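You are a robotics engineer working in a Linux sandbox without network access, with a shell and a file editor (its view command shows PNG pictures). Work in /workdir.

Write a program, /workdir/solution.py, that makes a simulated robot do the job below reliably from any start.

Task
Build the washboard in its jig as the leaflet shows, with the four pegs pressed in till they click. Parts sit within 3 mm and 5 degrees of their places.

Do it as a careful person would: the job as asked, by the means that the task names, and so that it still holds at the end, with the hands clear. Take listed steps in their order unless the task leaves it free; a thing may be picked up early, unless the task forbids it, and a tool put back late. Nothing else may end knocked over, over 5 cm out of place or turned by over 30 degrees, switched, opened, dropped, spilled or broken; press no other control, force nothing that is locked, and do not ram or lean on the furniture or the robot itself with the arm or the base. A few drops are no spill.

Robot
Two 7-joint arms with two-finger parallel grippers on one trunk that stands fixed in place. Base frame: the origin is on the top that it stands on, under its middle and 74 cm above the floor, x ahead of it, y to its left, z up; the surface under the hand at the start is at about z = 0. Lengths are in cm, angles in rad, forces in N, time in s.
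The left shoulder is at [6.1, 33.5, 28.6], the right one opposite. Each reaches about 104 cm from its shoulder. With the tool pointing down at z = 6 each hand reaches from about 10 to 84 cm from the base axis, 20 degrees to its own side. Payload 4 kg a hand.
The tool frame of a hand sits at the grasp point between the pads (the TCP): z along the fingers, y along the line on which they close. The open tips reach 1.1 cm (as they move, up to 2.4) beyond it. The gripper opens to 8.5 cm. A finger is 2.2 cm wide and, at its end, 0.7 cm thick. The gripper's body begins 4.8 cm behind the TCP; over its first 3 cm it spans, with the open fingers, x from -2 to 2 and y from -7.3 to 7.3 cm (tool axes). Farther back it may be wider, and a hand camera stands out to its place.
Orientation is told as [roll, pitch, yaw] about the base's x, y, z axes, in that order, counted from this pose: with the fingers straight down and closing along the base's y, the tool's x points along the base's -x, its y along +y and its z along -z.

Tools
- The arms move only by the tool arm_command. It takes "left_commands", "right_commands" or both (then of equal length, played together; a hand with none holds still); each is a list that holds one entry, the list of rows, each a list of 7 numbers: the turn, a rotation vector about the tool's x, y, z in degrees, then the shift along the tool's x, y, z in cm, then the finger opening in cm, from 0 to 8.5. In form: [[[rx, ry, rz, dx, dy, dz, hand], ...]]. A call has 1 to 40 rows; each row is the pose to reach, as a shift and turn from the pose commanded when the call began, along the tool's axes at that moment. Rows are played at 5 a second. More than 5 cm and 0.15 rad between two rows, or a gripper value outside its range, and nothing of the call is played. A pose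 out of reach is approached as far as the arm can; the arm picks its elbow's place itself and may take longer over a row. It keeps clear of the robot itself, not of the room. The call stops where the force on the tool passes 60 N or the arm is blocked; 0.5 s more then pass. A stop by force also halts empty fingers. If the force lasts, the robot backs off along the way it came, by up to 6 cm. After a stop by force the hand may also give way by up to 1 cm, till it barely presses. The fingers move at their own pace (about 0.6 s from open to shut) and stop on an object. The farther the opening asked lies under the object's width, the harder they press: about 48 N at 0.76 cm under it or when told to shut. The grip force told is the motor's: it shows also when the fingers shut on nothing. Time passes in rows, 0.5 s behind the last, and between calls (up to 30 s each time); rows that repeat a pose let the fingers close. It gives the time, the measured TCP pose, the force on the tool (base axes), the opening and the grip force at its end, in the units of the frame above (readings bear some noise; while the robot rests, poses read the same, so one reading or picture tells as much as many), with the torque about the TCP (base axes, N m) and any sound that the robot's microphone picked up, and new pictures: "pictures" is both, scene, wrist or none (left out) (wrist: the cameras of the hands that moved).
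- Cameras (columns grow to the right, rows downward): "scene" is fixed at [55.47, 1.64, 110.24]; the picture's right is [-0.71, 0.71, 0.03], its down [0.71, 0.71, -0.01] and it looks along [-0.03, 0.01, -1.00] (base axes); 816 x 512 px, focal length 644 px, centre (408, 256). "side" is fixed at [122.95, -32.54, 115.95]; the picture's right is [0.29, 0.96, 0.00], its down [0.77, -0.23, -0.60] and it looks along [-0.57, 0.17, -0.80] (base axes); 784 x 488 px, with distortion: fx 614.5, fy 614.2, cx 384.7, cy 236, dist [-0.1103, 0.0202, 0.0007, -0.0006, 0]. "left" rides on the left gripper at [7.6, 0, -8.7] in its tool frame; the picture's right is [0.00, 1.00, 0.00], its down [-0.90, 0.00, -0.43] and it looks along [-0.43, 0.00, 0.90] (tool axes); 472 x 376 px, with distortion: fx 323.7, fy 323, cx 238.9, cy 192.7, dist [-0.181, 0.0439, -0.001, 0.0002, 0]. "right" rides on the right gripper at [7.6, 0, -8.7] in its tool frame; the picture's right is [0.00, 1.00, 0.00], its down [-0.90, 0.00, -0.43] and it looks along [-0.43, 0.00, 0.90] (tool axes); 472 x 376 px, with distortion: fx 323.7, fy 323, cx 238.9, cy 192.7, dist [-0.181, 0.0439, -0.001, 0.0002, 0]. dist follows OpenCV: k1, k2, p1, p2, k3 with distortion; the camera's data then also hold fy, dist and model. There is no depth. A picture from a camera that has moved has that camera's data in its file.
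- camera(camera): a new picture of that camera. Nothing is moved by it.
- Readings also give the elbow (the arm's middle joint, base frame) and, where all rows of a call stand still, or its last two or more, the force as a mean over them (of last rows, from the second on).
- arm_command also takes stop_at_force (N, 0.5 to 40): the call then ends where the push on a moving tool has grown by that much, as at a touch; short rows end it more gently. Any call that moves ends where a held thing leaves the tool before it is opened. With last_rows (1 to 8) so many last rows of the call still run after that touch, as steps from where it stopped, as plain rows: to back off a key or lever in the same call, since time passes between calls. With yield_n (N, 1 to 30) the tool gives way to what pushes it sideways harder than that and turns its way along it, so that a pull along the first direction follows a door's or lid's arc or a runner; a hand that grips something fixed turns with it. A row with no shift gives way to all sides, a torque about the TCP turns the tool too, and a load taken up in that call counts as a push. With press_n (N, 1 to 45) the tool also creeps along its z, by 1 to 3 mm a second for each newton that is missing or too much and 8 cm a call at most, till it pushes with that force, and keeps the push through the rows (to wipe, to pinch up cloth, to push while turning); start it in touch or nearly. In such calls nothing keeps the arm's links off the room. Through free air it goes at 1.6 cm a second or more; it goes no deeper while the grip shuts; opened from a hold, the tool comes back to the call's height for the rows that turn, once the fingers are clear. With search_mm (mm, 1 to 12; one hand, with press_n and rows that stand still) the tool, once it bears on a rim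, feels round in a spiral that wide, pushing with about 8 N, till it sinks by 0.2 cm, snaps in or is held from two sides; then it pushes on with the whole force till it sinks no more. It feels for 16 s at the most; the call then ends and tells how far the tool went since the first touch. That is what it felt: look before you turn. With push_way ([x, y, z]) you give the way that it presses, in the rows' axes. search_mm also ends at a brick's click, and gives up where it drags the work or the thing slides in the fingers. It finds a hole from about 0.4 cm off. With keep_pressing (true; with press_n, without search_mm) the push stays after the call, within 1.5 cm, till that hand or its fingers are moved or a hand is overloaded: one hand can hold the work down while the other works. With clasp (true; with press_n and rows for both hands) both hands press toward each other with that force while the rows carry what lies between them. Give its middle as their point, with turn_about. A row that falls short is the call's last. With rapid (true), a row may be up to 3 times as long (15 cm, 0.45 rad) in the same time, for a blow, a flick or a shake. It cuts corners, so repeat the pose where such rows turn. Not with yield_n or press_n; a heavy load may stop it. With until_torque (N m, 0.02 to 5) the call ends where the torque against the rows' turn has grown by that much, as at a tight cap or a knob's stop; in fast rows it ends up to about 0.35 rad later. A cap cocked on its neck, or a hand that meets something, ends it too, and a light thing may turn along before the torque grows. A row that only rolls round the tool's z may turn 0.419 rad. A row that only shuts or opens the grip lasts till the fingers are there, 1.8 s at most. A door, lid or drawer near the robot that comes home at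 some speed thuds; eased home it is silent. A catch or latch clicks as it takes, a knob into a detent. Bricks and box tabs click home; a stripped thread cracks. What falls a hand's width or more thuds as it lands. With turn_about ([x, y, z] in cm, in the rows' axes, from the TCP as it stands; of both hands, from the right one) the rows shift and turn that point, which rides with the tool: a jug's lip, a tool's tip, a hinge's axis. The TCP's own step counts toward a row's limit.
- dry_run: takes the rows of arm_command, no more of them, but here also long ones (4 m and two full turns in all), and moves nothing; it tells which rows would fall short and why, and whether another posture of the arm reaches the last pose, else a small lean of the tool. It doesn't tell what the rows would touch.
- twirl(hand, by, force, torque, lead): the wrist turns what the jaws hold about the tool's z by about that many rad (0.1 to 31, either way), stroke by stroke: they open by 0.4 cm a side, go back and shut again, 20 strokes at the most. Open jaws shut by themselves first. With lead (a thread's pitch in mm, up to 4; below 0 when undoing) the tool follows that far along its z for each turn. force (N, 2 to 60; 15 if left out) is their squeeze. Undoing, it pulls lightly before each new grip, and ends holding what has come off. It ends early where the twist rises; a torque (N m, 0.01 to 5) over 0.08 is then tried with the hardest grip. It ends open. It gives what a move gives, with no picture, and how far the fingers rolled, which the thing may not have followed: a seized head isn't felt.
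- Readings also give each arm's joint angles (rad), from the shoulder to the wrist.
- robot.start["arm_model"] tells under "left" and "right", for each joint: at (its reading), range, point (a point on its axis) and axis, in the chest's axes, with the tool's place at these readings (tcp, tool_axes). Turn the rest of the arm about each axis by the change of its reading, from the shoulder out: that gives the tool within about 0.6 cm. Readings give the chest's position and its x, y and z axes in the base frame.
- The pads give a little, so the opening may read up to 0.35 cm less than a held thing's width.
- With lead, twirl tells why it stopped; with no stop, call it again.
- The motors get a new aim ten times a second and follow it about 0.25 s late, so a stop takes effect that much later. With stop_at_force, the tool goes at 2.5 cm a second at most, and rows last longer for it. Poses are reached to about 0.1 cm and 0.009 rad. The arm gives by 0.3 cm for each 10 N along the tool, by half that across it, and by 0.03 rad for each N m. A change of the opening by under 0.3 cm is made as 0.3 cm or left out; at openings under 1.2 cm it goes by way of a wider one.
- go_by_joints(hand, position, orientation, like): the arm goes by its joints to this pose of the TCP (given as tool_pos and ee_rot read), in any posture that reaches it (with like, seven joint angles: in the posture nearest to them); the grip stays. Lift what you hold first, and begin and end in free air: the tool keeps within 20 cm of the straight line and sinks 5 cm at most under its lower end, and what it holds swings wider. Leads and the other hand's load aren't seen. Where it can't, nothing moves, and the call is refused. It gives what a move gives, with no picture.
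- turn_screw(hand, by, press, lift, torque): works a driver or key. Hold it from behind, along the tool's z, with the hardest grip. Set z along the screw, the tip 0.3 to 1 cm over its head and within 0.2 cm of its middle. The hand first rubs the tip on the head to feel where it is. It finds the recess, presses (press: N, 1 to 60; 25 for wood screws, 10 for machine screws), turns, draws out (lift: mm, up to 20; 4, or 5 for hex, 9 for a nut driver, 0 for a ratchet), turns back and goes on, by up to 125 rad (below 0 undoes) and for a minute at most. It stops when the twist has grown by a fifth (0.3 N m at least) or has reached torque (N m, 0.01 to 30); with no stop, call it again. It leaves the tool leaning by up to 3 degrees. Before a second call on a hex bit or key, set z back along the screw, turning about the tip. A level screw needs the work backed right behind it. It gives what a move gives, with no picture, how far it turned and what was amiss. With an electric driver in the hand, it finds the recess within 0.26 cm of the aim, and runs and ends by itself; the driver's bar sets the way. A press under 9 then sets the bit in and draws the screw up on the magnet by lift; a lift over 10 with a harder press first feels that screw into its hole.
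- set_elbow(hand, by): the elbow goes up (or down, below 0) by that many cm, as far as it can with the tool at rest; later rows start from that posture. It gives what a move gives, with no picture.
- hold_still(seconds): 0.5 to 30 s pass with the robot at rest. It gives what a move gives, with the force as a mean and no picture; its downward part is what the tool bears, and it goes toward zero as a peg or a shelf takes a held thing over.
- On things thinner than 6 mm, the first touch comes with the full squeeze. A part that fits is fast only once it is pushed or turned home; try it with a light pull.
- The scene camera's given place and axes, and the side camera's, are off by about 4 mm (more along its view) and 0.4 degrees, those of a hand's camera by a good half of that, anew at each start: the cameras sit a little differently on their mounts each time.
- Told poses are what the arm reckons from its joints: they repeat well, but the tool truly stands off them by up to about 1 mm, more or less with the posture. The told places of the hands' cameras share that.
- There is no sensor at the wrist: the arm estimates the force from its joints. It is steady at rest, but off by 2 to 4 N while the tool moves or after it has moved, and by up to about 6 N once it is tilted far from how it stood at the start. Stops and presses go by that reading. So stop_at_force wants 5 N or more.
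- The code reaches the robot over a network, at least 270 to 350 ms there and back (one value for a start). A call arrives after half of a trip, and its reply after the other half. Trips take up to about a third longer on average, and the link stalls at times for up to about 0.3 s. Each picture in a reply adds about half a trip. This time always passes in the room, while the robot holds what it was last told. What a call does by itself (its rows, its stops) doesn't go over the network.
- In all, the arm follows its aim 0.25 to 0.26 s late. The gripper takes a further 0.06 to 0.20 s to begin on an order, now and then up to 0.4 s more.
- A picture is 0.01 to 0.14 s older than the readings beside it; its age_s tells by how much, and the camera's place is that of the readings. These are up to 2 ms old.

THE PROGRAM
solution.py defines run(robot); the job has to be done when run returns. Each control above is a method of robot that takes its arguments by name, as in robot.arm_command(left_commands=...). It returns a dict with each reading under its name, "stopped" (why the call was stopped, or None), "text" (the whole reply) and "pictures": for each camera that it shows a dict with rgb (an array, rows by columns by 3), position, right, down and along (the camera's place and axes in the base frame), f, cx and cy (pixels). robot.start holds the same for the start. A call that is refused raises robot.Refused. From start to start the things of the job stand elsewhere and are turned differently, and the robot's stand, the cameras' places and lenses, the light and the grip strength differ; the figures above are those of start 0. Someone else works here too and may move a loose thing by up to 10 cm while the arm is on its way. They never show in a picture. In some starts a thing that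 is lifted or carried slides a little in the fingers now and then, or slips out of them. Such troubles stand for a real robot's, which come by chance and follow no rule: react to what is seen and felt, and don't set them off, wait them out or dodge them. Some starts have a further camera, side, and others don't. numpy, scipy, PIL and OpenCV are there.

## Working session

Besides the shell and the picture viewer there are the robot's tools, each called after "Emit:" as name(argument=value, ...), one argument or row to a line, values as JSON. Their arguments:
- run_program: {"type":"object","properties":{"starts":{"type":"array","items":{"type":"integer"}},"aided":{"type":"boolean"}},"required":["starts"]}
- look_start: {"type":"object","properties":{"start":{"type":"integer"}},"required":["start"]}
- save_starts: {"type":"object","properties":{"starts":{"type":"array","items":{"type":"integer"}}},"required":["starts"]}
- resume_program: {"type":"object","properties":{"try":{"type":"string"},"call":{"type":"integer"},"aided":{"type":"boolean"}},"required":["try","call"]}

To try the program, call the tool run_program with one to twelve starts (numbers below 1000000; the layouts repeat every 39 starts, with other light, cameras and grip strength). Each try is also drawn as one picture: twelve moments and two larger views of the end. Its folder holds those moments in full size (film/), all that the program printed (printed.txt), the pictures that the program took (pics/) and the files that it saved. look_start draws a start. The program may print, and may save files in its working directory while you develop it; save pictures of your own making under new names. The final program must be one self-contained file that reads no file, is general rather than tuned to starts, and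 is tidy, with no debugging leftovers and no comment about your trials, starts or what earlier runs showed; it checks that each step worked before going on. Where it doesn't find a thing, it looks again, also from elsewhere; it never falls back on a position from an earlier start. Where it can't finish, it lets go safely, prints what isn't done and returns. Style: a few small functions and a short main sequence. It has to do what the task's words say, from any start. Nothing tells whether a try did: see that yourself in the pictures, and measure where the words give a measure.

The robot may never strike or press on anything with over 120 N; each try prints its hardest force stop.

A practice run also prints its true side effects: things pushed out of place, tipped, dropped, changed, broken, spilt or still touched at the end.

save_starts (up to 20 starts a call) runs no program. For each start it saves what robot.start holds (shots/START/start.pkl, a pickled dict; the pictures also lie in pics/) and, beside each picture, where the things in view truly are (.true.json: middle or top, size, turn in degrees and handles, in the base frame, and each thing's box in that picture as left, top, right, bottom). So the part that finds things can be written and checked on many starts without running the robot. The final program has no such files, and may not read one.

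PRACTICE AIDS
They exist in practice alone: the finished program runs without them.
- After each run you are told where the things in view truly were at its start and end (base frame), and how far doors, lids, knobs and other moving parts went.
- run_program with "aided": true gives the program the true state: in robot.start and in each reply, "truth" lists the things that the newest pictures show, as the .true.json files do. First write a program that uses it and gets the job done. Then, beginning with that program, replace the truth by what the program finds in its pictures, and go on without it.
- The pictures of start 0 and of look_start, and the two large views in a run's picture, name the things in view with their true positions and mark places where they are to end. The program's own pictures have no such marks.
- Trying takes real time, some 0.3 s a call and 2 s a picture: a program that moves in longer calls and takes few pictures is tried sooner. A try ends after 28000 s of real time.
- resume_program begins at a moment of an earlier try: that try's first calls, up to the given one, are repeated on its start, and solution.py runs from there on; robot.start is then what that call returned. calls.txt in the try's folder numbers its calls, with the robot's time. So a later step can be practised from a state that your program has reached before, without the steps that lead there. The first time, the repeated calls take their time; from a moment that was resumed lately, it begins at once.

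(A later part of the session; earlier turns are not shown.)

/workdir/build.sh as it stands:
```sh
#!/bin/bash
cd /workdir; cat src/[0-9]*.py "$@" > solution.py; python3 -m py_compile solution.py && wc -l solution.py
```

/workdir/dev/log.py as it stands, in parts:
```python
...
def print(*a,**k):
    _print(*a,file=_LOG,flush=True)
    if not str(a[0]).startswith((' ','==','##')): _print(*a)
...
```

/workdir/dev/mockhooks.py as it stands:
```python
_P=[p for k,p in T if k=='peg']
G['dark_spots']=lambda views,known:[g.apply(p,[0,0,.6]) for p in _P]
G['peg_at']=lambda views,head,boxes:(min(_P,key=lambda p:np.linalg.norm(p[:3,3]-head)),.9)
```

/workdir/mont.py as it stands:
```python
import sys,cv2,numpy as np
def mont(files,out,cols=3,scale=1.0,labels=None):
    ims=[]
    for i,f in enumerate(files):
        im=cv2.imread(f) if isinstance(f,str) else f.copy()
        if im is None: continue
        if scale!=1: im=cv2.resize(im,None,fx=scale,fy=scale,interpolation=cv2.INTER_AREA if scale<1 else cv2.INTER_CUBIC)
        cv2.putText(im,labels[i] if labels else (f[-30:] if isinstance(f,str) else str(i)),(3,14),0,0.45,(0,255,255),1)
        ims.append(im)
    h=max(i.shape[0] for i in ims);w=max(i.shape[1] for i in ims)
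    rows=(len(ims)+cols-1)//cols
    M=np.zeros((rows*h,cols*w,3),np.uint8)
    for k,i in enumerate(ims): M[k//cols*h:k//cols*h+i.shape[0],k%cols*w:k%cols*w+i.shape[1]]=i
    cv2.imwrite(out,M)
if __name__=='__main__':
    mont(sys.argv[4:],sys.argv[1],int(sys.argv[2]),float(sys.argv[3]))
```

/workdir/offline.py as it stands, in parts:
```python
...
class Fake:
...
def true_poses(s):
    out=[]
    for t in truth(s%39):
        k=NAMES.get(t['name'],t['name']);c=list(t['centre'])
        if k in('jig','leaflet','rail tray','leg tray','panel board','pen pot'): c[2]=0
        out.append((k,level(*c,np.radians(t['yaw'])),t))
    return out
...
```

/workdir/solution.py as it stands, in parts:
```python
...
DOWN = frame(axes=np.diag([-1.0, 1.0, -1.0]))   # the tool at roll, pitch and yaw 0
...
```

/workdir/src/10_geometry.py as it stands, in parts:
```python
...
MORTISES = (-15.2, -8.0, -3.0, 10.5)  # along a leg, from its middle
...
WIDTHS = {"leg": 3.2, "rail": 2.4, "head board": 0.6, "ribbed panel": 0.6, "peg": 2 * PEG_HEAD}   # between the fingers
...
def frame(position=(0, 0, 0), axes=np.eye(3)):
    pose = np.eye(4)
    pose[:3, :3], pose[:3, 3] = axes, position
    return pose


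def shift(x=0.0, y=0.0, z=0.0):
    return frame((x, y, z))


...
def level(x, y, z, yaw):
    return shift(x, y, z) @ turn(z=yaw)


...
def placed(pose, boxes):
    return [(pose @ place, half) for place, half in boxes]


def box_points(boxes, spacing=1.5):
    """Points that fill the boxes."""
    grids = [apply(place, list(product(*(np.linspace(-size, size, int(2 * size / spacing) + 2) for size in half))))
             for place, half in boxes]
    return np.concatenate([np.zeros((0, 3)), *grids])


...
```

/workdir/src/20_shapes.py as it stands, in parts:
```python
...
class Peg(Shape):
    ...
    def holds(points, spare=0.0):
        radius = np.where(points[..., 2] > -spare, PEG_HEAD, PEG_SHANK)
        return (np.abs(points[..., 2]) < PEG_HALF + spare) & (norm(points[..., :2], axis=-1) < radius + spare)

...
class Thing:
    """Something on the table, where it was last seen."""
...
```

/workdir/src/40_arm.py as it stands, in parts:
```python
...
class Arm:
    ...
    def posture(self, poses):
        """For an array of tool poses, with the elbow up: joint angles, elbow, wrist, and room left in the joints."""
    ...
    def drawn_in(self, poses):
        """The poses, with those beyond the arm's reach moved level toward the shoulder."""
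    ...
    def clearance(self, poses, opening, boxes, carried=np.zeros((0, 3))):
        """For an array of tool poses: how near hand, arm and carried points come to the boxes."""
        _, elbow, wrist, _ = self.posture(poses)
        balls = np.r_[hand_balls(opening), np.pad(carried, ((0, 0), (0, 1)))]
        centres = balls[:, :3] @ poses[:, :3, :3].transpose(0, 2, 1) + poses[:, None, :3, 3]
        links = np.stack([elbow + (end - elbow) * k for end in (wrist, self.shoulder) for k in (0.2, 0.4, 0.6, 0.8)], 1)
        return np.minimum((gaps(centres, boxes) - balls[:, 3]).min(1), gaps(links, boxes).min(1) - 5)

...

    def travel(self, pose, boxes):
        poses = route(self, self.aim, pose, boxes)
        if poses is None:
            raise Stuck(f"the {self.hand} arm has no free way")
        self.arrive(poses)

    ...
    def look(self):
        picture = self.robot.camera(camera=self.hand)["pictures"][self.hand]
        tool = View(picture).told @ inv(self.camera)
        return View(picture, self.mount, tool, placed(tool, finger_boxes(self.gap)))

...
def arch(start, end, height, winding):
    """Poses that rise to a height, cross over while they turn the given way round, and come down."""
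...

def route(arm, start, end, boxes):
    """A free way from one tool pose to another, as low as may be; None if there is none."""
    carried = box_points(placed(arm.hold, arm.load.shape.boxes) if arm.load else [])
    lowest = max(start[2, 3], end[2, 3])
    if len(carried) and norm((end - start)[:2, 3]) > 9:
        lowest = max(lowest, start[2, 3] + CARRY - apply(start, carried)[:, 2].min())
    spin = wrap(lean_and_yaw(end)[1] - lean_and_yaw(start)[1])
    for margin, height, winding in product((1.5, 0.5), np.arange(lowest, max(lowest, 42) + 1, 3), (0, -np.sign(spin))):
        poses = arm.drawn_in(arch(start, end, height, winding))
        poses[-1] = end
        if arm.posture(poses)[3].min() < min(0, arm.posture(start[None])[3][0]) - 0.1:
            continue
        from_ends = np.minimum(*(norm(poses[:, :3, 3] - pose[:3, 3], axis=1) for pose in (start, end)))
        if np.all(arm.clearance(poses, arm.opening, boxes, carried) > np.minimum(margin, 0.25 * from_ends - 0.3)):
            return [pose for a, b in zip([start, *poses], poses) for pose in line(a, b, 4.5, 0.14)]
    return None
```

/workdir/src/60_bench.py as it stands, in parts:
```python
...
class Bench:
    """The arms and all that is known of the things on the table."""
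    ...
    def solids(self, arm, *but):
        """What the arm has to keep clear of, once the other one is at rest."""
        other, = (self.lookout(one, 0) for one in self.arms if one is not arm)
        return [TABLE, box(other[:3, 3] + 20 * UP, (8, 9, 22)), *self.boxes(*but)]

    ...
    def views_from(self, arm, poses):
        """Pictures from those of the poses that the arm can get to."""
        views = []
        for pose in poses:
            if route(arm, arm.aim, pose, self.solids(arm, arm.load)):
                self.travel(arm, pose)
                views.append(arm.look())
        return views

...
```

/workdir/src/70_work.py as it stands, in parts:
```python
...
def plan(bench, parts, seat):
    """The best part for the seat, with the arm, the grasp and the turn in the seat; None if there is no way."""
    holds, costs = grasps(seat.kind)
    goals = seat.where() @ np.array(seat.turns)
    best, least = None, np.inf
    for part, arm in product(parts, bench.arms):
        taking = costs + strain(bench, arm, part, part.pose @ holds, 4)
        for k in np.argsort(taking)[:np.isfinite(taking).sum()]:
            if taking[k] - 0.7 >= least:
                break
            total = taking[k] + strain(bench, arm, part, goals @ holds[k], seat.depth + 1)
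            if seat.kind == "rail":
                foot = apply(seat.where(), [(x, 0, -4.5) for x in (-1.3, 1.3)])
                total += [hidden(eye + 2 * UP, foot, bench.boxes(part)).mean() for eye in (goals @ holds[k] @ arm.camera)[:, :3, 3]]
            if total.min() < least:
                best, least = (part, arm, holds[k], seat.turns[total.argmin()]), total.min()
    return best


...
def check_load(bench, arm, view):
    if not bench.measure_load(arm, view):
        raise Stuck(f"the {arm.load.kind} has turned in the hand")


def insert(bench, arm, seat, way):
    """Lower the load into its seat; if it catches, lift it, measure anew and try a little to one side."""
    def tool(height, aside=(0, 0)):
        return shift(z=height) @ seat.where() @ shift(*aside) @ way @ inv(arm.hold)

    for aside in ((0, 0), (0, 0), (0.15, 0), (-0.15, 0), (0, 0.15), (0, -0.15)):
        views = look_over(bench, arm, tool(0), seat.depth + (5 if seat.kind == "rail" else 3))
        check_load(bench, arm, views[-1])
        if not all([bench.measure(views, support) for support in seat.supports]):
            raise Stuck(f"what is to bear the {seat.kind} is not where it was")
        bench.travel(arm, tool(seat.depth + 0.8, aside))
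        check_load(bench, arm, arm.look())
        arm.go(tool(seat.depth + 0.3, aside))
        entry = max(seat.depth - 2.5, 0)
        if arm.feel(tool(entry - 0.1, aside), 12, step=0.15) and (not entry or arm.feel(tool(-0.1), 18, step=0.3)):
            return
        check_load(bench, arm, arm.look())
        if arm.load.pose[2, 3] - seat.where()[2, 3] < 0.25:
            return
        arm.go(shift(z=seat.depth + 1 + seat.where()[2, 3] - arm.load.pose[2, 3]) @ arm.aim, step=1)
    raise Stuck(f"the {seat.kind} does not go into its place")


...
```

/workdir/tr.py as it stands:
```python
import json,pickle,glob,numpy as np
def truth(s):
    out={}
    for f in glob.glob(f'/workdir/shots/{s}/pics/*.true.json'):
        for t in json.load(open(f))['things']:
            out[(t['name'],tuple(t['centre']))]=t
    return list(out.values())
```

```bash
cd /workdir && python3 smoke.py log 25 >/dev/null; grep STOCK /tmp/log.txt | cut -c1-100; tail -8 /tmp/log.txt | cut -c1-150; python3 - <<'E'
from offline import *
for s in (0,5,8,9,14,25,29,31,34,35): print(s,[(t['centre'],t['yaw']) for k,p,t in true_poses(s) if k=='leaflet'])
E
```

```text
  STOCK leg False [45.80 18.70 1.80 | 0.0 0.0 -41.0]
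  STOCK leg False [49.30 6.50 1.80 | 0.0 0.0 138.0]
  STOCK jig False [41.70 -4.90 0.00 | 0.0 0.0 135.0]
  STOCK head board False [22.90 22.50 7.30 | 0.0 0.0 138.0]
  STOCK leaflet False [23.10 -19.70 0.00 | 0.0 0.0 143.0]
  STOCK rail False [74.50 -19.20 9.40 | 0.0 0.0 135.0]
  STOCK rail False [69.90 -23.70 9.40 | 0.0 0.0 135.0]
  STOCK rail False [65.40 -28.20 9.40 | 0.0 0.0 135.0]
  STOCK rail False [60.90 -32.70 9.40 | 0.0 0.0 135.0]
  STOCK ribbed panel False [17.30 16.50 7.30 | 0.0 0.0 138.0]
    fit#59 leg BEST views [81, 82] sup 0.90 -> [45.80 18.70 1.80 | 0.0 0.0 -41.0] delta [0.00 0.00 0.00 | 0.0 0.0 -0.0]
  t423 r n5 [45.80 18.70 10.46 | lean 0.0 0.0 yaw -41.0] err[0.00 0.00 -0.00|0.0 0.0 0.0] F[0.1, -0.1, 0.1] gap 4.40/0 q3=0.9 q7=-2.5  
    fit#60 leg  views [83] sup 0.90 -> [45.80 18.70 1.80 | 0.0 0.0 -41.0] delta [0.00 0.00 0.00 | 0.0 0.0 -0.0]
  t428 r n18 [45.80 18.70 3.46 | lean 0.0 0.0 yaw -41.0] err[0.00 0.00 -0.00|0.0 0.0 0.0] F[0.1, -0.1, 0.1] gap 4.40/0 q3=0.9 q7=-2.5 {'stop_at_force'
  t430 r n3 [45.80 18.70 3.46 | lean 0.0 0.0 yaw -41.0] err[0.00 0.00 -0.00|0.0 0.0 0.0] F[0.1, -0.1, 0.1] gap 3.20/0 q3=0.9 q7=-2.5  
    fit#61 leg INHAND  views [84] sup 0.90 -> [45.80 18.70 1.80 | 0.0 0.0 -41.0] delta [0.00 0.00 0.00 | -0.0 0.0 0.0]
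  t433 r n9 [45.80 18.70 7.46 | lean 0.0 0.0 yaw -41.0] err[0.00 0.00 -0.00|0.0 0.0 0.0] F[0.1, -0.1, 0.1] gap 3.20/0 q3=0.9 q7=-2.5 {'stop_at_force':
    fit#62 leg INHAND  views [85] sup 0.90 -> [45.80 18.70 5.80 | 0.0 0.0 -41.0] delta [0.00 0.00 0.00 | 0.0 -0.0 0.0]
0 [([27.7, -22.8, 13.3], 131.0)]
5 []
8 []
9 [([29.3, -23.9, 13.3], 133.0)]
14 [([26.0, -22.1, 13.3], 129.0)]
25 [([23.1, -19.7, 13.3], 143.0)]
29 []
31 [([27.7, -22.8, 13.3], 143.0)]
34 []
35 [([22.5, -18.5, 13.3], 134.0)]
```

```bash
cd /workdir && python3 - <<'E'
from offline import *
r=Fake(25);b=Bench(r);a=b.arms[1];T=true_poses(25)
jig=[p for k,p,t in T if k=='jig'][0]
b.things=[Thing('leaflet',[p for k,p,t in T if k=='leaflet'][0])]+[Thing('rail',jig@shift(x,z=9.5)) for x in MORTISES]
leg=Thing('leg',level(45.8,18.7,5.8,np.radians(-41)));start=level(45.8,18.7,7.46,np.radians(-41))@DOWN
hold=inv(start)@leg.pose;carried=box_points(placed(hold,leg.shape.boxes));end=jig@shift(0,4,22)@inv(hold)
for w in(0,1,-1):
  for h in (24,30):
    P=a.drawn_in(arch(start,end,h,w));print(w,h,a.posture(P)[3].min().round(2),a.posture(P)[0][[0,-1],6],a.clearance(P,0,b.solids(a),carried).round(1))
E
```

```text
0 24 -0.34 [ 1.5  -1.45] [ 2.8  2.8  2.8  2.8  1.5 -0.2 -0.5  1.   2.6  4.3  6.   7.9  7.4  5.4  3.9  3.4  3.4  3.4  3.8  4.5  5.2  4.6  4.   3.6  3.5  3.4  3.5  3.4  3.4  3.4  3.8  3.5]
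0 30 -0.34 [ 1.5  -1.45] [ 2.8  2.8  2.8  2.8  1.9  0.2 -0.5 -0.5  0.6  2.6  3.2  4.   4.8  6.   7.4  8.5  9.3  9.5  9.4  9.4  9.4  9.6  9.9 10.2  9.9  9.7  9.5  9.5  9.4  9.5  9.4  9.4  9.4  9.6  7.5  5.5  3.5]
1 24 -0.29 [ 1.5  -1.45] [ 2.8  2.8  2.8  2.8  1.5 -0.2 -0.5  0.3  1.1  2.1  3.1  4.2  5.   5.4  5.7  5.7  4.1  3.4  3.4  3.4  3.8  5.   4.3  3.8  3.6  3.8  4.7  6.1  7.4  9.   9.4  9.2  8.3  7.3  6.2  5.1  4.2  3.6  3.4
  3.4  3.4  3.5  3.8  4.4  4.9  4.8  3.9  3.5  3.4  3.4  3.4  3.4  3.4  3.5  3.7  3.4  3.4  3.4  3.4  3.4  3.7  4.2  4.9  4.8  4.8  4.7  4.6  4.5  4.3  4.2  4.1  4.   4.   3.8  3.4  3.4  3.4  3.4
  3.8  3.5]
1 30 -0.29 [ 1.5  -1.45] [ 2.8  2.8  2.8  2.8  1.9  0.2 -0.5 -0.5  0.6  2.6  3.1  3.7  4.3  5.1  5.5  5.6  5.6  5.8  6.1  6.4  6.8  7.   7.   7.1  7.2  7.5  7.8  8.1  8.5  8.7  8.7  8.7  9.1  9.5  9.6  9.7  9.8  9.9  9.9
  9.7  9.5  9.4  9.4  9.4  9.5  9.6  9.8 10.1 10.   9.6  9.5  9.4  9.4  9.4  9.4  9.4  9.5  9.5  9.4  9.4  9.4  9.4  9.4  9.5  9.8 10.  10.   9.8  9.   8.5  8.2  7.9  7.8  7.9  8.3  8.9  9.6  9.4
  9.4  9.4  9.4  9.6  7.5  5.5  3.5]
-1 24 0.2 [ 1.5  -1.45] [ 2.8  2.8  2.8  2.8  1.5 -0.2 -0.5  0.2  1.   2.   3.   4.2  3.7  3.5  3.5  4.5  4.7  4.2  4.   3.7  3.6  3.6  3.5  3.6  3.6  3.7  3.8  3.4  3.4  3.4  3.4  3.8  3.5]
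-1 30 0.14 [ 1.5  -1.45] [ 2.8  2.8  2.8  2.8  1.9  0.2 -0.5 -0.5  0.6  2.6  2.5  2.5  2.5  2.5  3.3  4.2  5.2  6.4  7.7  9.1  9.8  9.6  9.5  9.5  9.5  9.5  9.5  9.5  9.5  9.6  9.4  9.4  9.4  9.4  9.6  7.5  5.5  3.5]
```

```bash
cd /workdir && python3 - <<'E'
p='src/40_arm.py';s=open(p).read()
s=s.replace('''def route(arm, start, end, boxes):
    """A free way from one tool pose to another, as low as may be; None if there is none."""
    carried = box_points(placed(arm.hold, arm.load.shape.boxes) if arm.load else [])
''','''def route(arm, start, end, boxes, opening, load=()):
    """A free way from one tool pose to another, as low as may be; None if there is none.

    load is the boxes of what the hand carries, in the tool's frame.
    """
    carried = box_points(load)
''').replace("arm.clearance(poses, arm.opening, boxes, carried) > np","arm.clearance(poses, opening, boxes, carried) > np")
s=s.replace('''    def travel(self, pose, boxes):
        poses = route(self, self.aim, pose, boxes)
''','''    def way_to(self, pose, boxes):
        load = placed(self.hold, self.load.shape.boxes) if self.load else ()
        return route(self, self.aim, pose, boxes, self.gap, load)

    def travel(self, pose, boxes):
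        poses = self.way_to(pose, boxes)
''')
s=s.replace("route(self, self.aim, pose, boxes, self.gap, load)","route(self, self.aim, pose, boxes, max(self.gap, self.opening), load)")
open(p,'w').write(s)
p='src/60_bench.py';s=open(p).read()
s=s.replace("(8, 9, 22)","(8, 6, 22)").replace("route(arm, arm.aim, pose, self.solids(arm, arm.load))","arm.way_to(pose, self.solids(arm, arm.load))")
open(p,'w').write(s)
p='src/70_work.py';s=open(p).read()
s=s.replace('''            if total.min() < least:
                best,''','''            ends = shift(z=4) @ part.pose @ holds[k], shift(z=seat.depth + 1) @ goals[total.argmin()] @ holds[k]
            if total.min() < least and route(arm, *ends, bench.solids(arm, part), WIDTHS[part.kind],
                                             placed(inv(holds[k]), part.shape.boxes)):
                best,''')
s=s.replace('''        check_load(bench, arm, views[-1])
''','''        check_load(bench, arm, views[-1] if views else arm.look())
''')
open(p,'w').write(s)
E
python3 smoke.py | grep -v "| $"; ./build.sh dev/log.py
```

```text
1270 solution.py
```

Emit:
run_program(
  starts=[12,0,7,13,22,17],
)

```text
start 12: the program ran to its end; ended at 506 s after 234 calls; force stops 0; side effects: wb leg is still touched; picture: runs/018_start12/film.png
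truly, at the start (base frame, cm): washboard jig middle [46.0, -3.0, 1.0], turned 90.0 degrees; washboard leg middle [65.5, -0.6, 1.8], turned 90.0 degrees; washboard leg middle [58.9, -0.6, 1.8], turned 90.0 degrees; washboard rail middle [59.1, -36.2, 9.4], turned 90.0 degrees; washboard rail middle [52.7, -36.2, 9.4], turned 90.0 degrees; washboard rail middle [46.3, -36.2, 9.4], turned 90.0 degrees; washboard rail middle [39.9, -36.2, 9.4], turned 90.0 degrees; head board middle [52.3, 29.6, 7.3], turned 95.0 degrees; ribbed panel middle [44.1, 28.9, 7.3], turned 95.0 degrees; peg middle [59.1, -29.4, 2.2], turned 90.0 degrees; peg middle [52.7, -29.4, 2.2], turned 90.0 degrees; peg middle [46.3, -29.4, 2.2], turned 90.0 degrees; peg middle [39.9, -29.4, 2.2], turned 90.0 degrees; washboard leaflet middle [20.3, -3.7, 13.3], turned 102.0 degrees; rail board middle [49.5, -33.0, 1.5], turned 90.0 degrees; leg board middle [62.2, -0.6, 0.4], turned 90.0 degrees
truly, at the end (base frame, cm): washboard jig middle [46.0, -3.0, 1.0], turned 90.0 degrees; washboard leg middle [42.0, -3.1, 21.9], turned 90.0 degrees; washboard leg middle [46.0, -3.1, 2.0], turned 90.0 degrees; washboard rail middle [45.9, -11.1, 9.5], turned 90.0 degrees; washboard rail middle [45.9, -18.3, 9.5], turned 90.0 degrees; washboard rail middle [46.0, -6.1, 9.5], turned -90.0 degrees; washboard rail middle [46.0, 7.4, 9.5], turned -90.0 degrees; head board middle [45.9, -14.7, 9.5], turned -90.0 degrees; ribbed panel middle [46.0, 0.6, 9.5], turned 90.0 degrees; peg middle [59.1, -29.4, 2.2], turned 90.0 degrees; peg middle [52.7, -29.4, 2.2], turned 90.0 degrees; peg middle [46.3, -29.4, 2.2], turned 90.0 degrees; peg middle [39.9, -29.4, 2.2], turned 90.0 degrees; washboard leaflet middle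 [20.3, -3.7, 13.3], turned 102.0 degrees; leg board middle [62.2, -0.6, 0.4], turned 90.0 degrees; rail board middle [49.5, -33.0, 1.5], turned 90.0 degrees
what is to bear the leg is not where it was

start 0: the program ran to its end; ended at 545 s after 268 calls; force stops 0; side effects: wb leg is still touched; picture: runs/018_start0/film.png
truly, at the start (base frame, cm): washboard jig middle [41.7, -5.0, 1.0], turned 135.0 degrees; washboard leg middle [53.8, 9.5, 1.8], turned 131.0 degrees; washboard leg middle [48.8, 5.2, 1.8], turned 131.0 degrees; washboard rail middle [74.5, -19.2, 9.4], turned 135.0 degrees; washboard rail middle [69.9, -23.7, 9.4], turned 135.0 degrees; washboard rail middle [65.4, -28.2, 9.4], turned 135.0 degrees; washboard rail middle [60.9, -32.7, 9.4], turned 135.0 degrees; head board middle [23.5, 22.6, 7.3], turned 141.0 degrees; ribbed panel middle [18.3, 16.2, 7.3], turned 141.0 degrees; peg middle [69.9, -18.6, 1.8], turned -152.0 degrees; peg middle [65.1, -18.9, 2.2], turned 135.0 degrees; peg middle [69.3, -31.4, 1.0], turned 0.0 degrees; peg middle [56.1, -27.9, 2.2], turned 135.0 degrees; leg board middle [51.3, 7.3, 0.4], turned 131.0 degrees; washboard leaflet middle [27.7, -22.8, 13.3], turned 131.0 degrees; rail board middle [65.4, -23.7, 1.5], turned 135.0 degrees
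truly, at the end (base frame, cm): washboard jig middle [41.7, -5.0, 1.0], turned 135.0 degrees; washboard leg middle [41.8, -5.0, 2.0], turned 135.0 degrees; washboard leg middle [39.2, -7.9, 22.0], turned 135.0 degrees; washboard rail middle [34.5, 2.5, 9.5], turned 135.0 degrees; washboard rail middle [44.0, -7.1, 9.5], turned -45.0 degrees; washboard rail middle [52.7, -15.7, 9.5], turned 135.0 degrees; washboard rail middle [47.5, -10.7, 9.5], turned 136.0 degrees; head board middle [50.2, -13.2, 9.5], turned 136.0 degrees; ribbed panel middle [39.3, -2.3, 9.5], turned 135.0 degrees; peg middle [70.1, -19.0, 1.8], turned -66.0 degrees; peg middle [65.1, -18.9, 2.2], turned 135.0 degrees; peg middle [69.3, -31.4, 1.0], turned 0.0 degrees; peg middle [56.1, -27.9, 2.2], turned 135.0 degrees; washboard leaflet middle [27.7, -22.8, 13.3], turned 131.0 degrees; leg board middle [51.3, 7.3, 0.4], turned 131.0 degrees; rail board middle [65.4, -23.7, 1.5], turned 135.0 degrees
what is to bear the leg is not where it was

start 7: the program ran to its end; ended at 469 s after 216 calls; force stops 0; side effects: none; picture: runs/018_start7/film.png
truly, at the start (base frame, cm): washboard jig middle [46.0, -3.0, 1.0], turned 90.0 degrees; washboard leg middle [67.0, 0.1, 1.7], turned 86.0 degrees; washboard leg middle [57.1, -2.7, 1.8], turned 94.0 degrees; washboard rail middle [59.1, -37.7, 9.4], turned 88.0 degrees; washboard rail middle [52.7, -37.6, 9.4], turned 88.0 degrees; washboard rail middle [46.3, -37.4, 9.4], turned 88.0 degrees; washboard rail middle [39.9, -37.2, 9.4], turned 88.0 degrees; head board middle [52.2, 29.0, 7.3], turned 90.0 degrees; ribbed panel middle [44.0, 29.0, 7.3], turned 90.0 degrees; peg middle [57.1, -30.6, 1.8], turned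 -117.0 degrees; peg middle [62.9, -39.2, 1.0], turned -162.0 degrees; peg middle [36.5, -23.7, 1.0], turned -90.0 degrees; peg middle [40.1, -30.4, 2.2], turned 88.0 degrees; washboard leaflet middle [19.3, -4.3, 13.3], turned 94.0 degrees; rail board middle [49.6, -34.3, 1.5], turned 88.0 degrees; leg board middle [60.4, -2.4, 0.4], turned 94.0 degrees
truly, at the end (base frame, cm): washboard jig middle [46.0, -3.0, 1.0], turned 90.0 degrees; washboard leg middle [67.0, 0.1, 1.7], turned 86.0 degrees; washboard leg middle [46.1, -3.1, 2.0], turned 90.0 degrees; washboard rail middle [46.1, -11.1, 9.5], turned 90.0 degrees; washboard rail middle [46.1, -18.3, 9.5], turned 89.0 degrees; washboard rail middle [46.1, -6.1, 9.5], turned -90.0 degrees; washboard rail middle [46.1, 7.5, 9.5], turned -90.0 degrees; head board middle [46.2, -14.7, 9.5], turned -90.0 degrees; ribbed panel middle [46.1, 0.7, 9.5], turned 90.0 degrees; peg middle [57.3, -30.7, 1.7], turned -28.0 degrees; peg middle [62.9, -39.2, 1.0], turned -162.0 degrees; peg middle [36.5, -23.7, 1.0], turned -90.0 degrees; peg middle [40.1, -30.4, 2.2], turned 88.0 degrees; washboard leaflet middle [19.3, -4.3, 13.3], turned 94.0 degrees; leg board middle [60.4, -2.4, 0.4], turned 94.0 degrees; panel board middle [48.0, 29.0, 1.6], turned 90.0 degrees
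there is no leg that a hand can take to its place

start 13: the program ran to its end; ended at 139 s after 45 calls; force stops 0; side effects: wb leg is still touched; picture: runs/018_start13/film.png
truly, at the start (base frame, cm): washboard jig middle [46.0, -3.0, 1.0], turned 90.0 degrees; washboard leg middle [67.1, -1.9, 1.8], turned 90.0 degrees; washboard leg middle [59.3, 1.2, 1.8], turned -79.0 degrees; washboard rail middle [59.1, -36.2, 9.4], turned 90.0 degrees; washboard rail middle [52.7, -36.2, 9.4], turned 90.0 degrees; washboard rail middle [46.3, -36.2, 9.4], turned 90.0 degrees; washboard rail middle [39.9, -36.2, 9.4], turned 90.0 degrees; head board middle [52.2, 29.0, 7.3], turned 90.0 degrees; ribbed panel middle [44.0, 29.0, 7.3], turned 90.0 degrees; peg middle [58.8, -27.2, 1.8], turned 18.0 degrees; peg middle [53.5, -24.1, 1.2], turned 106.0 degrees; peg middle [45.9, -25.0, 1.0], turned -27.0 degrees; peg middle [39.9, -29.4, 2.2], turned 90.0 degrees; leg board middle [61.8, -3.5, 0.4], turned 93.0 degrees; rail board middle [49.5, -33.0, 1.5], turned 90.0 degrees; washboard leaflet middle [19.4, -3.4, 13.3], turned 85.0 degrees
truly, at the end (base frame, cm): washboard jig middle [46.0, -3.0, 1.0], turned 90.0 degrees; washboard leg middle [67.1, -1.9, 1.8], turned 90.0 degrees; washboard leg middle [42.0, -3.0, 6.2], turned 90.0 degrees; washboard rail middle [59.1, -36.2, 9.4], turned 90.0 degrees; washboard rail middle [52.7, -36.2, 9.4], turned 90.0 degrees; washboard rail middle [46.3, -36.2, 9.4], turned 90.0 degrees; washboard rail middle [39.9, -36.2, 9.4], turned 90.0 degrees; head board middle [52.2, 29.0, 7.3], turned 90.0 degrees; ribbed panel middle [44.0, 29.0, 7.3], turned 90.0 degrees; peg middle [58.8, -27.2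, 1.8], turned 18.0 degrees; peg middle [53.5, -24.1, 1.2], turned 106.0 degrees; peg middle [45.9, -25.0, 1.0], turned -27.0 degrees; peg middle [39.9, -29.4, 2.2], turned 90.0 degrees; leg board middle [61.8, -3.5, 0.4], turned 93.0 degrees; washboard leaflet middle [19.4, -3.4, 13.3], turned 85.0 degrees; rail board middle [49.5, -33.0, 1.5], turned 90.0 degrees
what is to bear the leg is not where it was

start 22: the program ran to its end; ended at 486 s after 220 calls; force stops 0; side effects: none; picture: runs/018_start22/film.png
truly, at the start (base frame, cm): washboard jig middle [46.0, -3.0, 1.0], turned 90.0 degrees; washboard leg middle [66.4, 4.9, 1.4], turned -91.0 degrees; washboard leg middle [60.7, -2.0, 1.8], turned -89.0 degrees; washboard rail middle [59.1, -36.2, 9.4], turned 90.0 degrees; washboard rail middle [52.7, -36.2, 9.4], turned 90.0 degrees; washboard rail middle [46.3, -36.2, 9.4], turned 90.0 degrees; washboard rail middle [39.9, -36.2, 9.4], turned 90.0 degrees; head board middle [52.2, 29.0, 7.3], turned 90.0 degrees; ribbed panel middle [44.0, 29.0, 7.3], turned 90.0 degrees; peg middle [59.1, -29.4, 2.2], turned 90.0 degrees; peg middle [55.6, -26.9, 1.8], turned -4.0 degrees; peg middle [50.7, -24.7, 0.9], turned 64.0 degrees; peg middle [39.9, -29.4, 2.2], turned 90.0 degrees; rail board middle [49.5, -33.0, 1.5], turned 90.0 degrees; washboard leaflet middle [21.5, -4.8, 13.3], turned 85.0 degrees; leg board middle [58.8, 0.3, 0.4], turned 91.0 degrees
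truly, at the end (base frame, cm): washboard jig middle [46.0, -3.0, 1.0], turned 90.0 degrees; washboard leg middle [66.4, 4.9, 1.4], turned -91.0 degrees; washboard leg middle [45.9, -2.9, 2.0], turned 90.0 degrees; washboard rail middle [45.9, -10.9, 9.5], turned 90.0 degrees; washboard rail middle [45.9, -18.1, 9.5], turned 91.0 degrees; washboard rail middle [45.9, -5.9, 9.5], turned -90.0 degrees; washboard rail middle [45.9, 7.6, 9.5], turned -90.0 degrees; head board middle [45.8, -14.4, 9.5], turned 90.0 degrees; ribbed panel middle [45.9, 0.8, 9.5], turned -90.0 degrees; peg middle [59.1, -29.4, 2.2], turned 90.0 degrees; peg middle [55.6, -27.4, 1.8], turned -90.0 degrees; peg middle [50.7, -24.7, 0.9], turned 64.0 degrees; peg middle [39.9, -29.4, 2.2], turned 90.0 degrees; washboard leaflet middle [21.5, -4.8, 13.3], turned 85.0 degrees; leg board middle [58.8, 0.3, 0.4], turned 91.0 degrees; panel board middle [47.9, 29.0, 1.6], turned 90.0 degrees
there is no leg that a hand can take to its place

start 17: the program ran to its end; ended at 503 s after 235 calls; force stops 0; side effects: wb leg is still touched; picture: runs/018_start17/film.png
truly, at the start (base frame, cm): washboard jig middle [46.0, -3.0, 1.0], turned 90.0 degrees; washboard leg middle [65.3, -4.2, 1.8], turned 87.0 degrees; washboard leg middle [58.7, -3.8, 1.8], turned 87.0 degrees; washboard rail middle [59.1, -36.2, 9.4], turned 90.0 degrees; washboard rail middle [52.7, -36.2, 9.4], turned 90.0 degrees; washboard rail middle [46.3, -36.2, 9.4], turned 90.0 degrees; washboard rail middle [39.9, -36.2, 9.4], turned 90.0 degrees; head board middle [52.2, 29.0, 7.3], turned 90.0 degrees; ribbed panel middle [44.0, 29.0, 7.3], turned 90.0 degrees; peg middle [61.0, -31.8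, 1.8], turned 105.0 degrees; peg middle [54.1, -25.4, 1.2], turned 101.0 degrees; peg middle [44.7, -41.1, 1.0], turned 76.0 degrees; peg middle [39.9, -29.4, 2.2], turned 90.0 degrees; leg board middle [62.0, -4.0, 0.4], turned 87.0 degrees; washboard leaflet middle [22.0, 3.4, 13.3], turned 89.0 degrees; rail board middle [49.5, -33.0, 1.5], turned 90.0 degrees
truly, at the end (base frame, cm): washboard jig middle [46.0, -3.0, 1.0], turned 90.0 degrees; washboard leg middle [41.8, -3.1, 21.9], turned 90.0 degrees; washboard leg middle [45.9, -3.1, 2.0], turned 90.0 degrees; washboard rail middle [45.9, -11.1, 9.5], turned 90.0 degrees; washboard rail middle [45.9, -18.3, 9.5], turned 90.0 degrees; washboard rail middle [45.9, -6.1, 9.5], turned -90.0 degrees; washboard rail middle [45.9, 7.4, 9.5], turned -90.0 degrees; head board middle [45.9, -14.7, 9.5], turned 90.0 degrees; ribbed panel middle [46.0, 0.5, 9.5], turned 90.0 degrees; peg middle [60.5, -32.0, 1.8], turned -166.0 degrees; peg middle [54.1, -25.4, 1.2], turned 101.0 degrees; peg middle [44.7, -41.1, 1.0], turned 76.0 degrees; peg middle [39.9, -29.4, 2.2], turned 90.0 degrees; washboard leaflet middle [22.0, 3.4, 13.3], turned 89.0 degrees; leg board middle [62.0, -4.0, 0.4], turned 87.0 degrees; rail board middle [49.5, -33.0, 1.5], turned 90.0 degrees
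what is to bear the leg is not where it was
```

```bash
cd /workdir; for s in 12 0 17; do tail -6 runs/018_start$s/log.txt | grep fit | cut -c1-170; echo; done; tail -3 runs/018_start13/log.txt | cut -c1-170; grep -h "STOCK leg" runs/018_start{7,22}/log.txt;  tail -3 runs/018_start7/log.txt | cut -c1-170; grep -h "fit#" runs/018_start*/log.txt | awk '{k=$2" "(($3=="board"||$3=="panel")?$4:$3); for(i=1;i<=NF;i++) if($i=="sup") v=$(i+1); a[k]=a[k]" "v} END{for(k in a){n=split(a[k],x," "); asort(x); print k, n, x[1],x[2],x[3],x[4],x[int(n/2)]}}' 2>&1 | head -20
```

```text
    fit#63 leg INHAND  views [87] sup 0.82 -> [41.93 -3.17 21.89 | 0.1 0.2 89.6] delta [0.02 -0.00 0.00 | -0.0 0.2 -0.0]
    fit#64 rail  views [86, 87] sup 0.00 -> [45.87 -18.32 9.50 | -0.0 -0.0 90.3] delta [0.00 0.00 0.00 | 0.0 0.0 0.0]
    fit#65 rail  views [86, 87] sup 0.60 -> [45.79 -11.16 9.50 | -0.0 -0.0 89.9] delta [-0.07 0.10 0.00 | -0.0 0.0 1.0]
    fit#66 rail  views [86, 87] sup 0.62 -> [45.91 -6.15 9.50 | -0.0 -0.0 88.8] delta [-0.05 0.05 0.00 | -0.0 0.0 -0.8]
    fit#67 rail  views [86, 87] sup 0.29 -> [45.76 7.61 9.50 | -0.0 -0.0 89.8] delta [0.22 0.27 0.00 | 0.0 0.0 -0.5]

    fit#79 leg INHAND  views [103] sup 0.99 -> [39.39 -7.91 21.90 | -0.1 0.0 135.3] delta [-0.00 -0.00 -0.00 | 0.0 -0.1 0.0]
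    fit#80 rail  views [102, 103] sup 0.00 -> [52.81 -15.74 9.50 | 0.0 -0.0 135.1] delta [0.00 0.00 0.00 | 0.0 -0.0 -0.0]
    fit#81 rail  views [102, 103] sup 0.70 -> [47.70 -10.69 9.50 | 0.0 -0.0 135.0] delta [-0.01 -0.02 -0.00 | -0.0 -0.0 -0.2]
    fit#82 rail  views [102, 103] sup 0.67 -> [44.19 -7.14 9.50 | 0.0 -0.0 135.1] delta [-0.11 -0.03 -0.00 | -0.0 -0.0 0.5]
    fit#83 rail  views [102, 103] sup 0.25 -> [34.66 2.42 9.50 | 0.0 -0.0 134.7] delta [-0.04 0.01 -0.00 | -0.0 -0.0 0.1]

    fit#63 leg INHAND  views [87] sup 0.98 -> [41.82 -3.11 21.84 | 0.0 -0.2 90.2] delta [0.02 0.00 -0.04 | -0.0 -0.1 0.0]
    fit#64 rail  views [86, 87] sup 0.00 -> [45.87 -18.31 9.49 | -0.0 -0.0 90.1] delta [0.00 -0.00 0.00 | -0.0 -0.0 0.0]
    fit#65 rail  views [86, 87] sup 0.76 -> [45.90 -11.04 9.49 | -0.0 -0.0 89.4] delta [0.03 0.00 0.00 | -0.0 -0.0 -0.6]
    fit#66 rail  views [86, 87] sup 0.63 -> [45.91 -6.11 9.49 | -0.0 -0.0 90.2] delta [0.01 0.03 0.00 | -0.0 0.0 0.6]
    fit#67 rail  views [86, 87] sup 0.29 -> [45.93 7.39 9.49 | -0.0 -0.0 90.1] delta [0.00 -0.05 -0.00 | -0.0 -0.0 0.3]

    fit#5 leg INHAND  views [17] sup 0.99 -> [42.13 -2.98 6.18 | 0.1 0.1 90.1] delta [0.02 0.00 -0.02 | 0.0 0.1 -0.0]
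    fit#6 jig  views [16, 17] sup 0.36 -> [46.11 -3.01 -0.01 | -0.0 -0.0 89.5] delta [-0.00 -0.07 -0.00 | -0.0 -0.0 -0.4]
what is to bear the leg is not where it was
  STOCK leg False [66.95 0.06 1.68 | 7.4 9.4 85.4]
  STOCK leg False [57.04 -2.68 1.81 | -0.2 0.2 93.9]
  STOCK leg False [60.56 -2.04 1.94 | 1.0 -0.8 -88.9]
  STOCK leg False [66.19 4.91 1.60 | -14.2 14.4 -89.7]
== checkpoint 216 ['ribbed panel']
#### put_in leg
there is no leg that a hand can take to its place
rail INHAND 92 0.54 0.57 0.57 0.57 0.84
rail views 72 0.00 0.00 0.00 0.25 0.86
ribbed BEST 5 0.80 0.86 0.91 0.92 0.86
head INHAND 20 0.65 0.71 0.79 0.84 1.00
leg INHAND 32 0.47 0.63 0.64 0.64 0.79
head views 10 0.59 0.64 0.66 0.82 0.86
ribbed views 10 0.84 0.86 0.87 0.91 0.91
leg BEST 9 0.65 0.78 0.83 0.85 0.85
jig views 6 0.36 0.53 0.56 0.57 0.56
ribbed INHAND 20 0.82 0.88 0.89 0.90 0.97
rail BEST 20 0.79 0.83 0.83 0.83 0.88
head BEST 5 0.83 0.83 0.86 0.88 0.83
leg views 38 0.51 0.64 0.67 0.68 0.81
```

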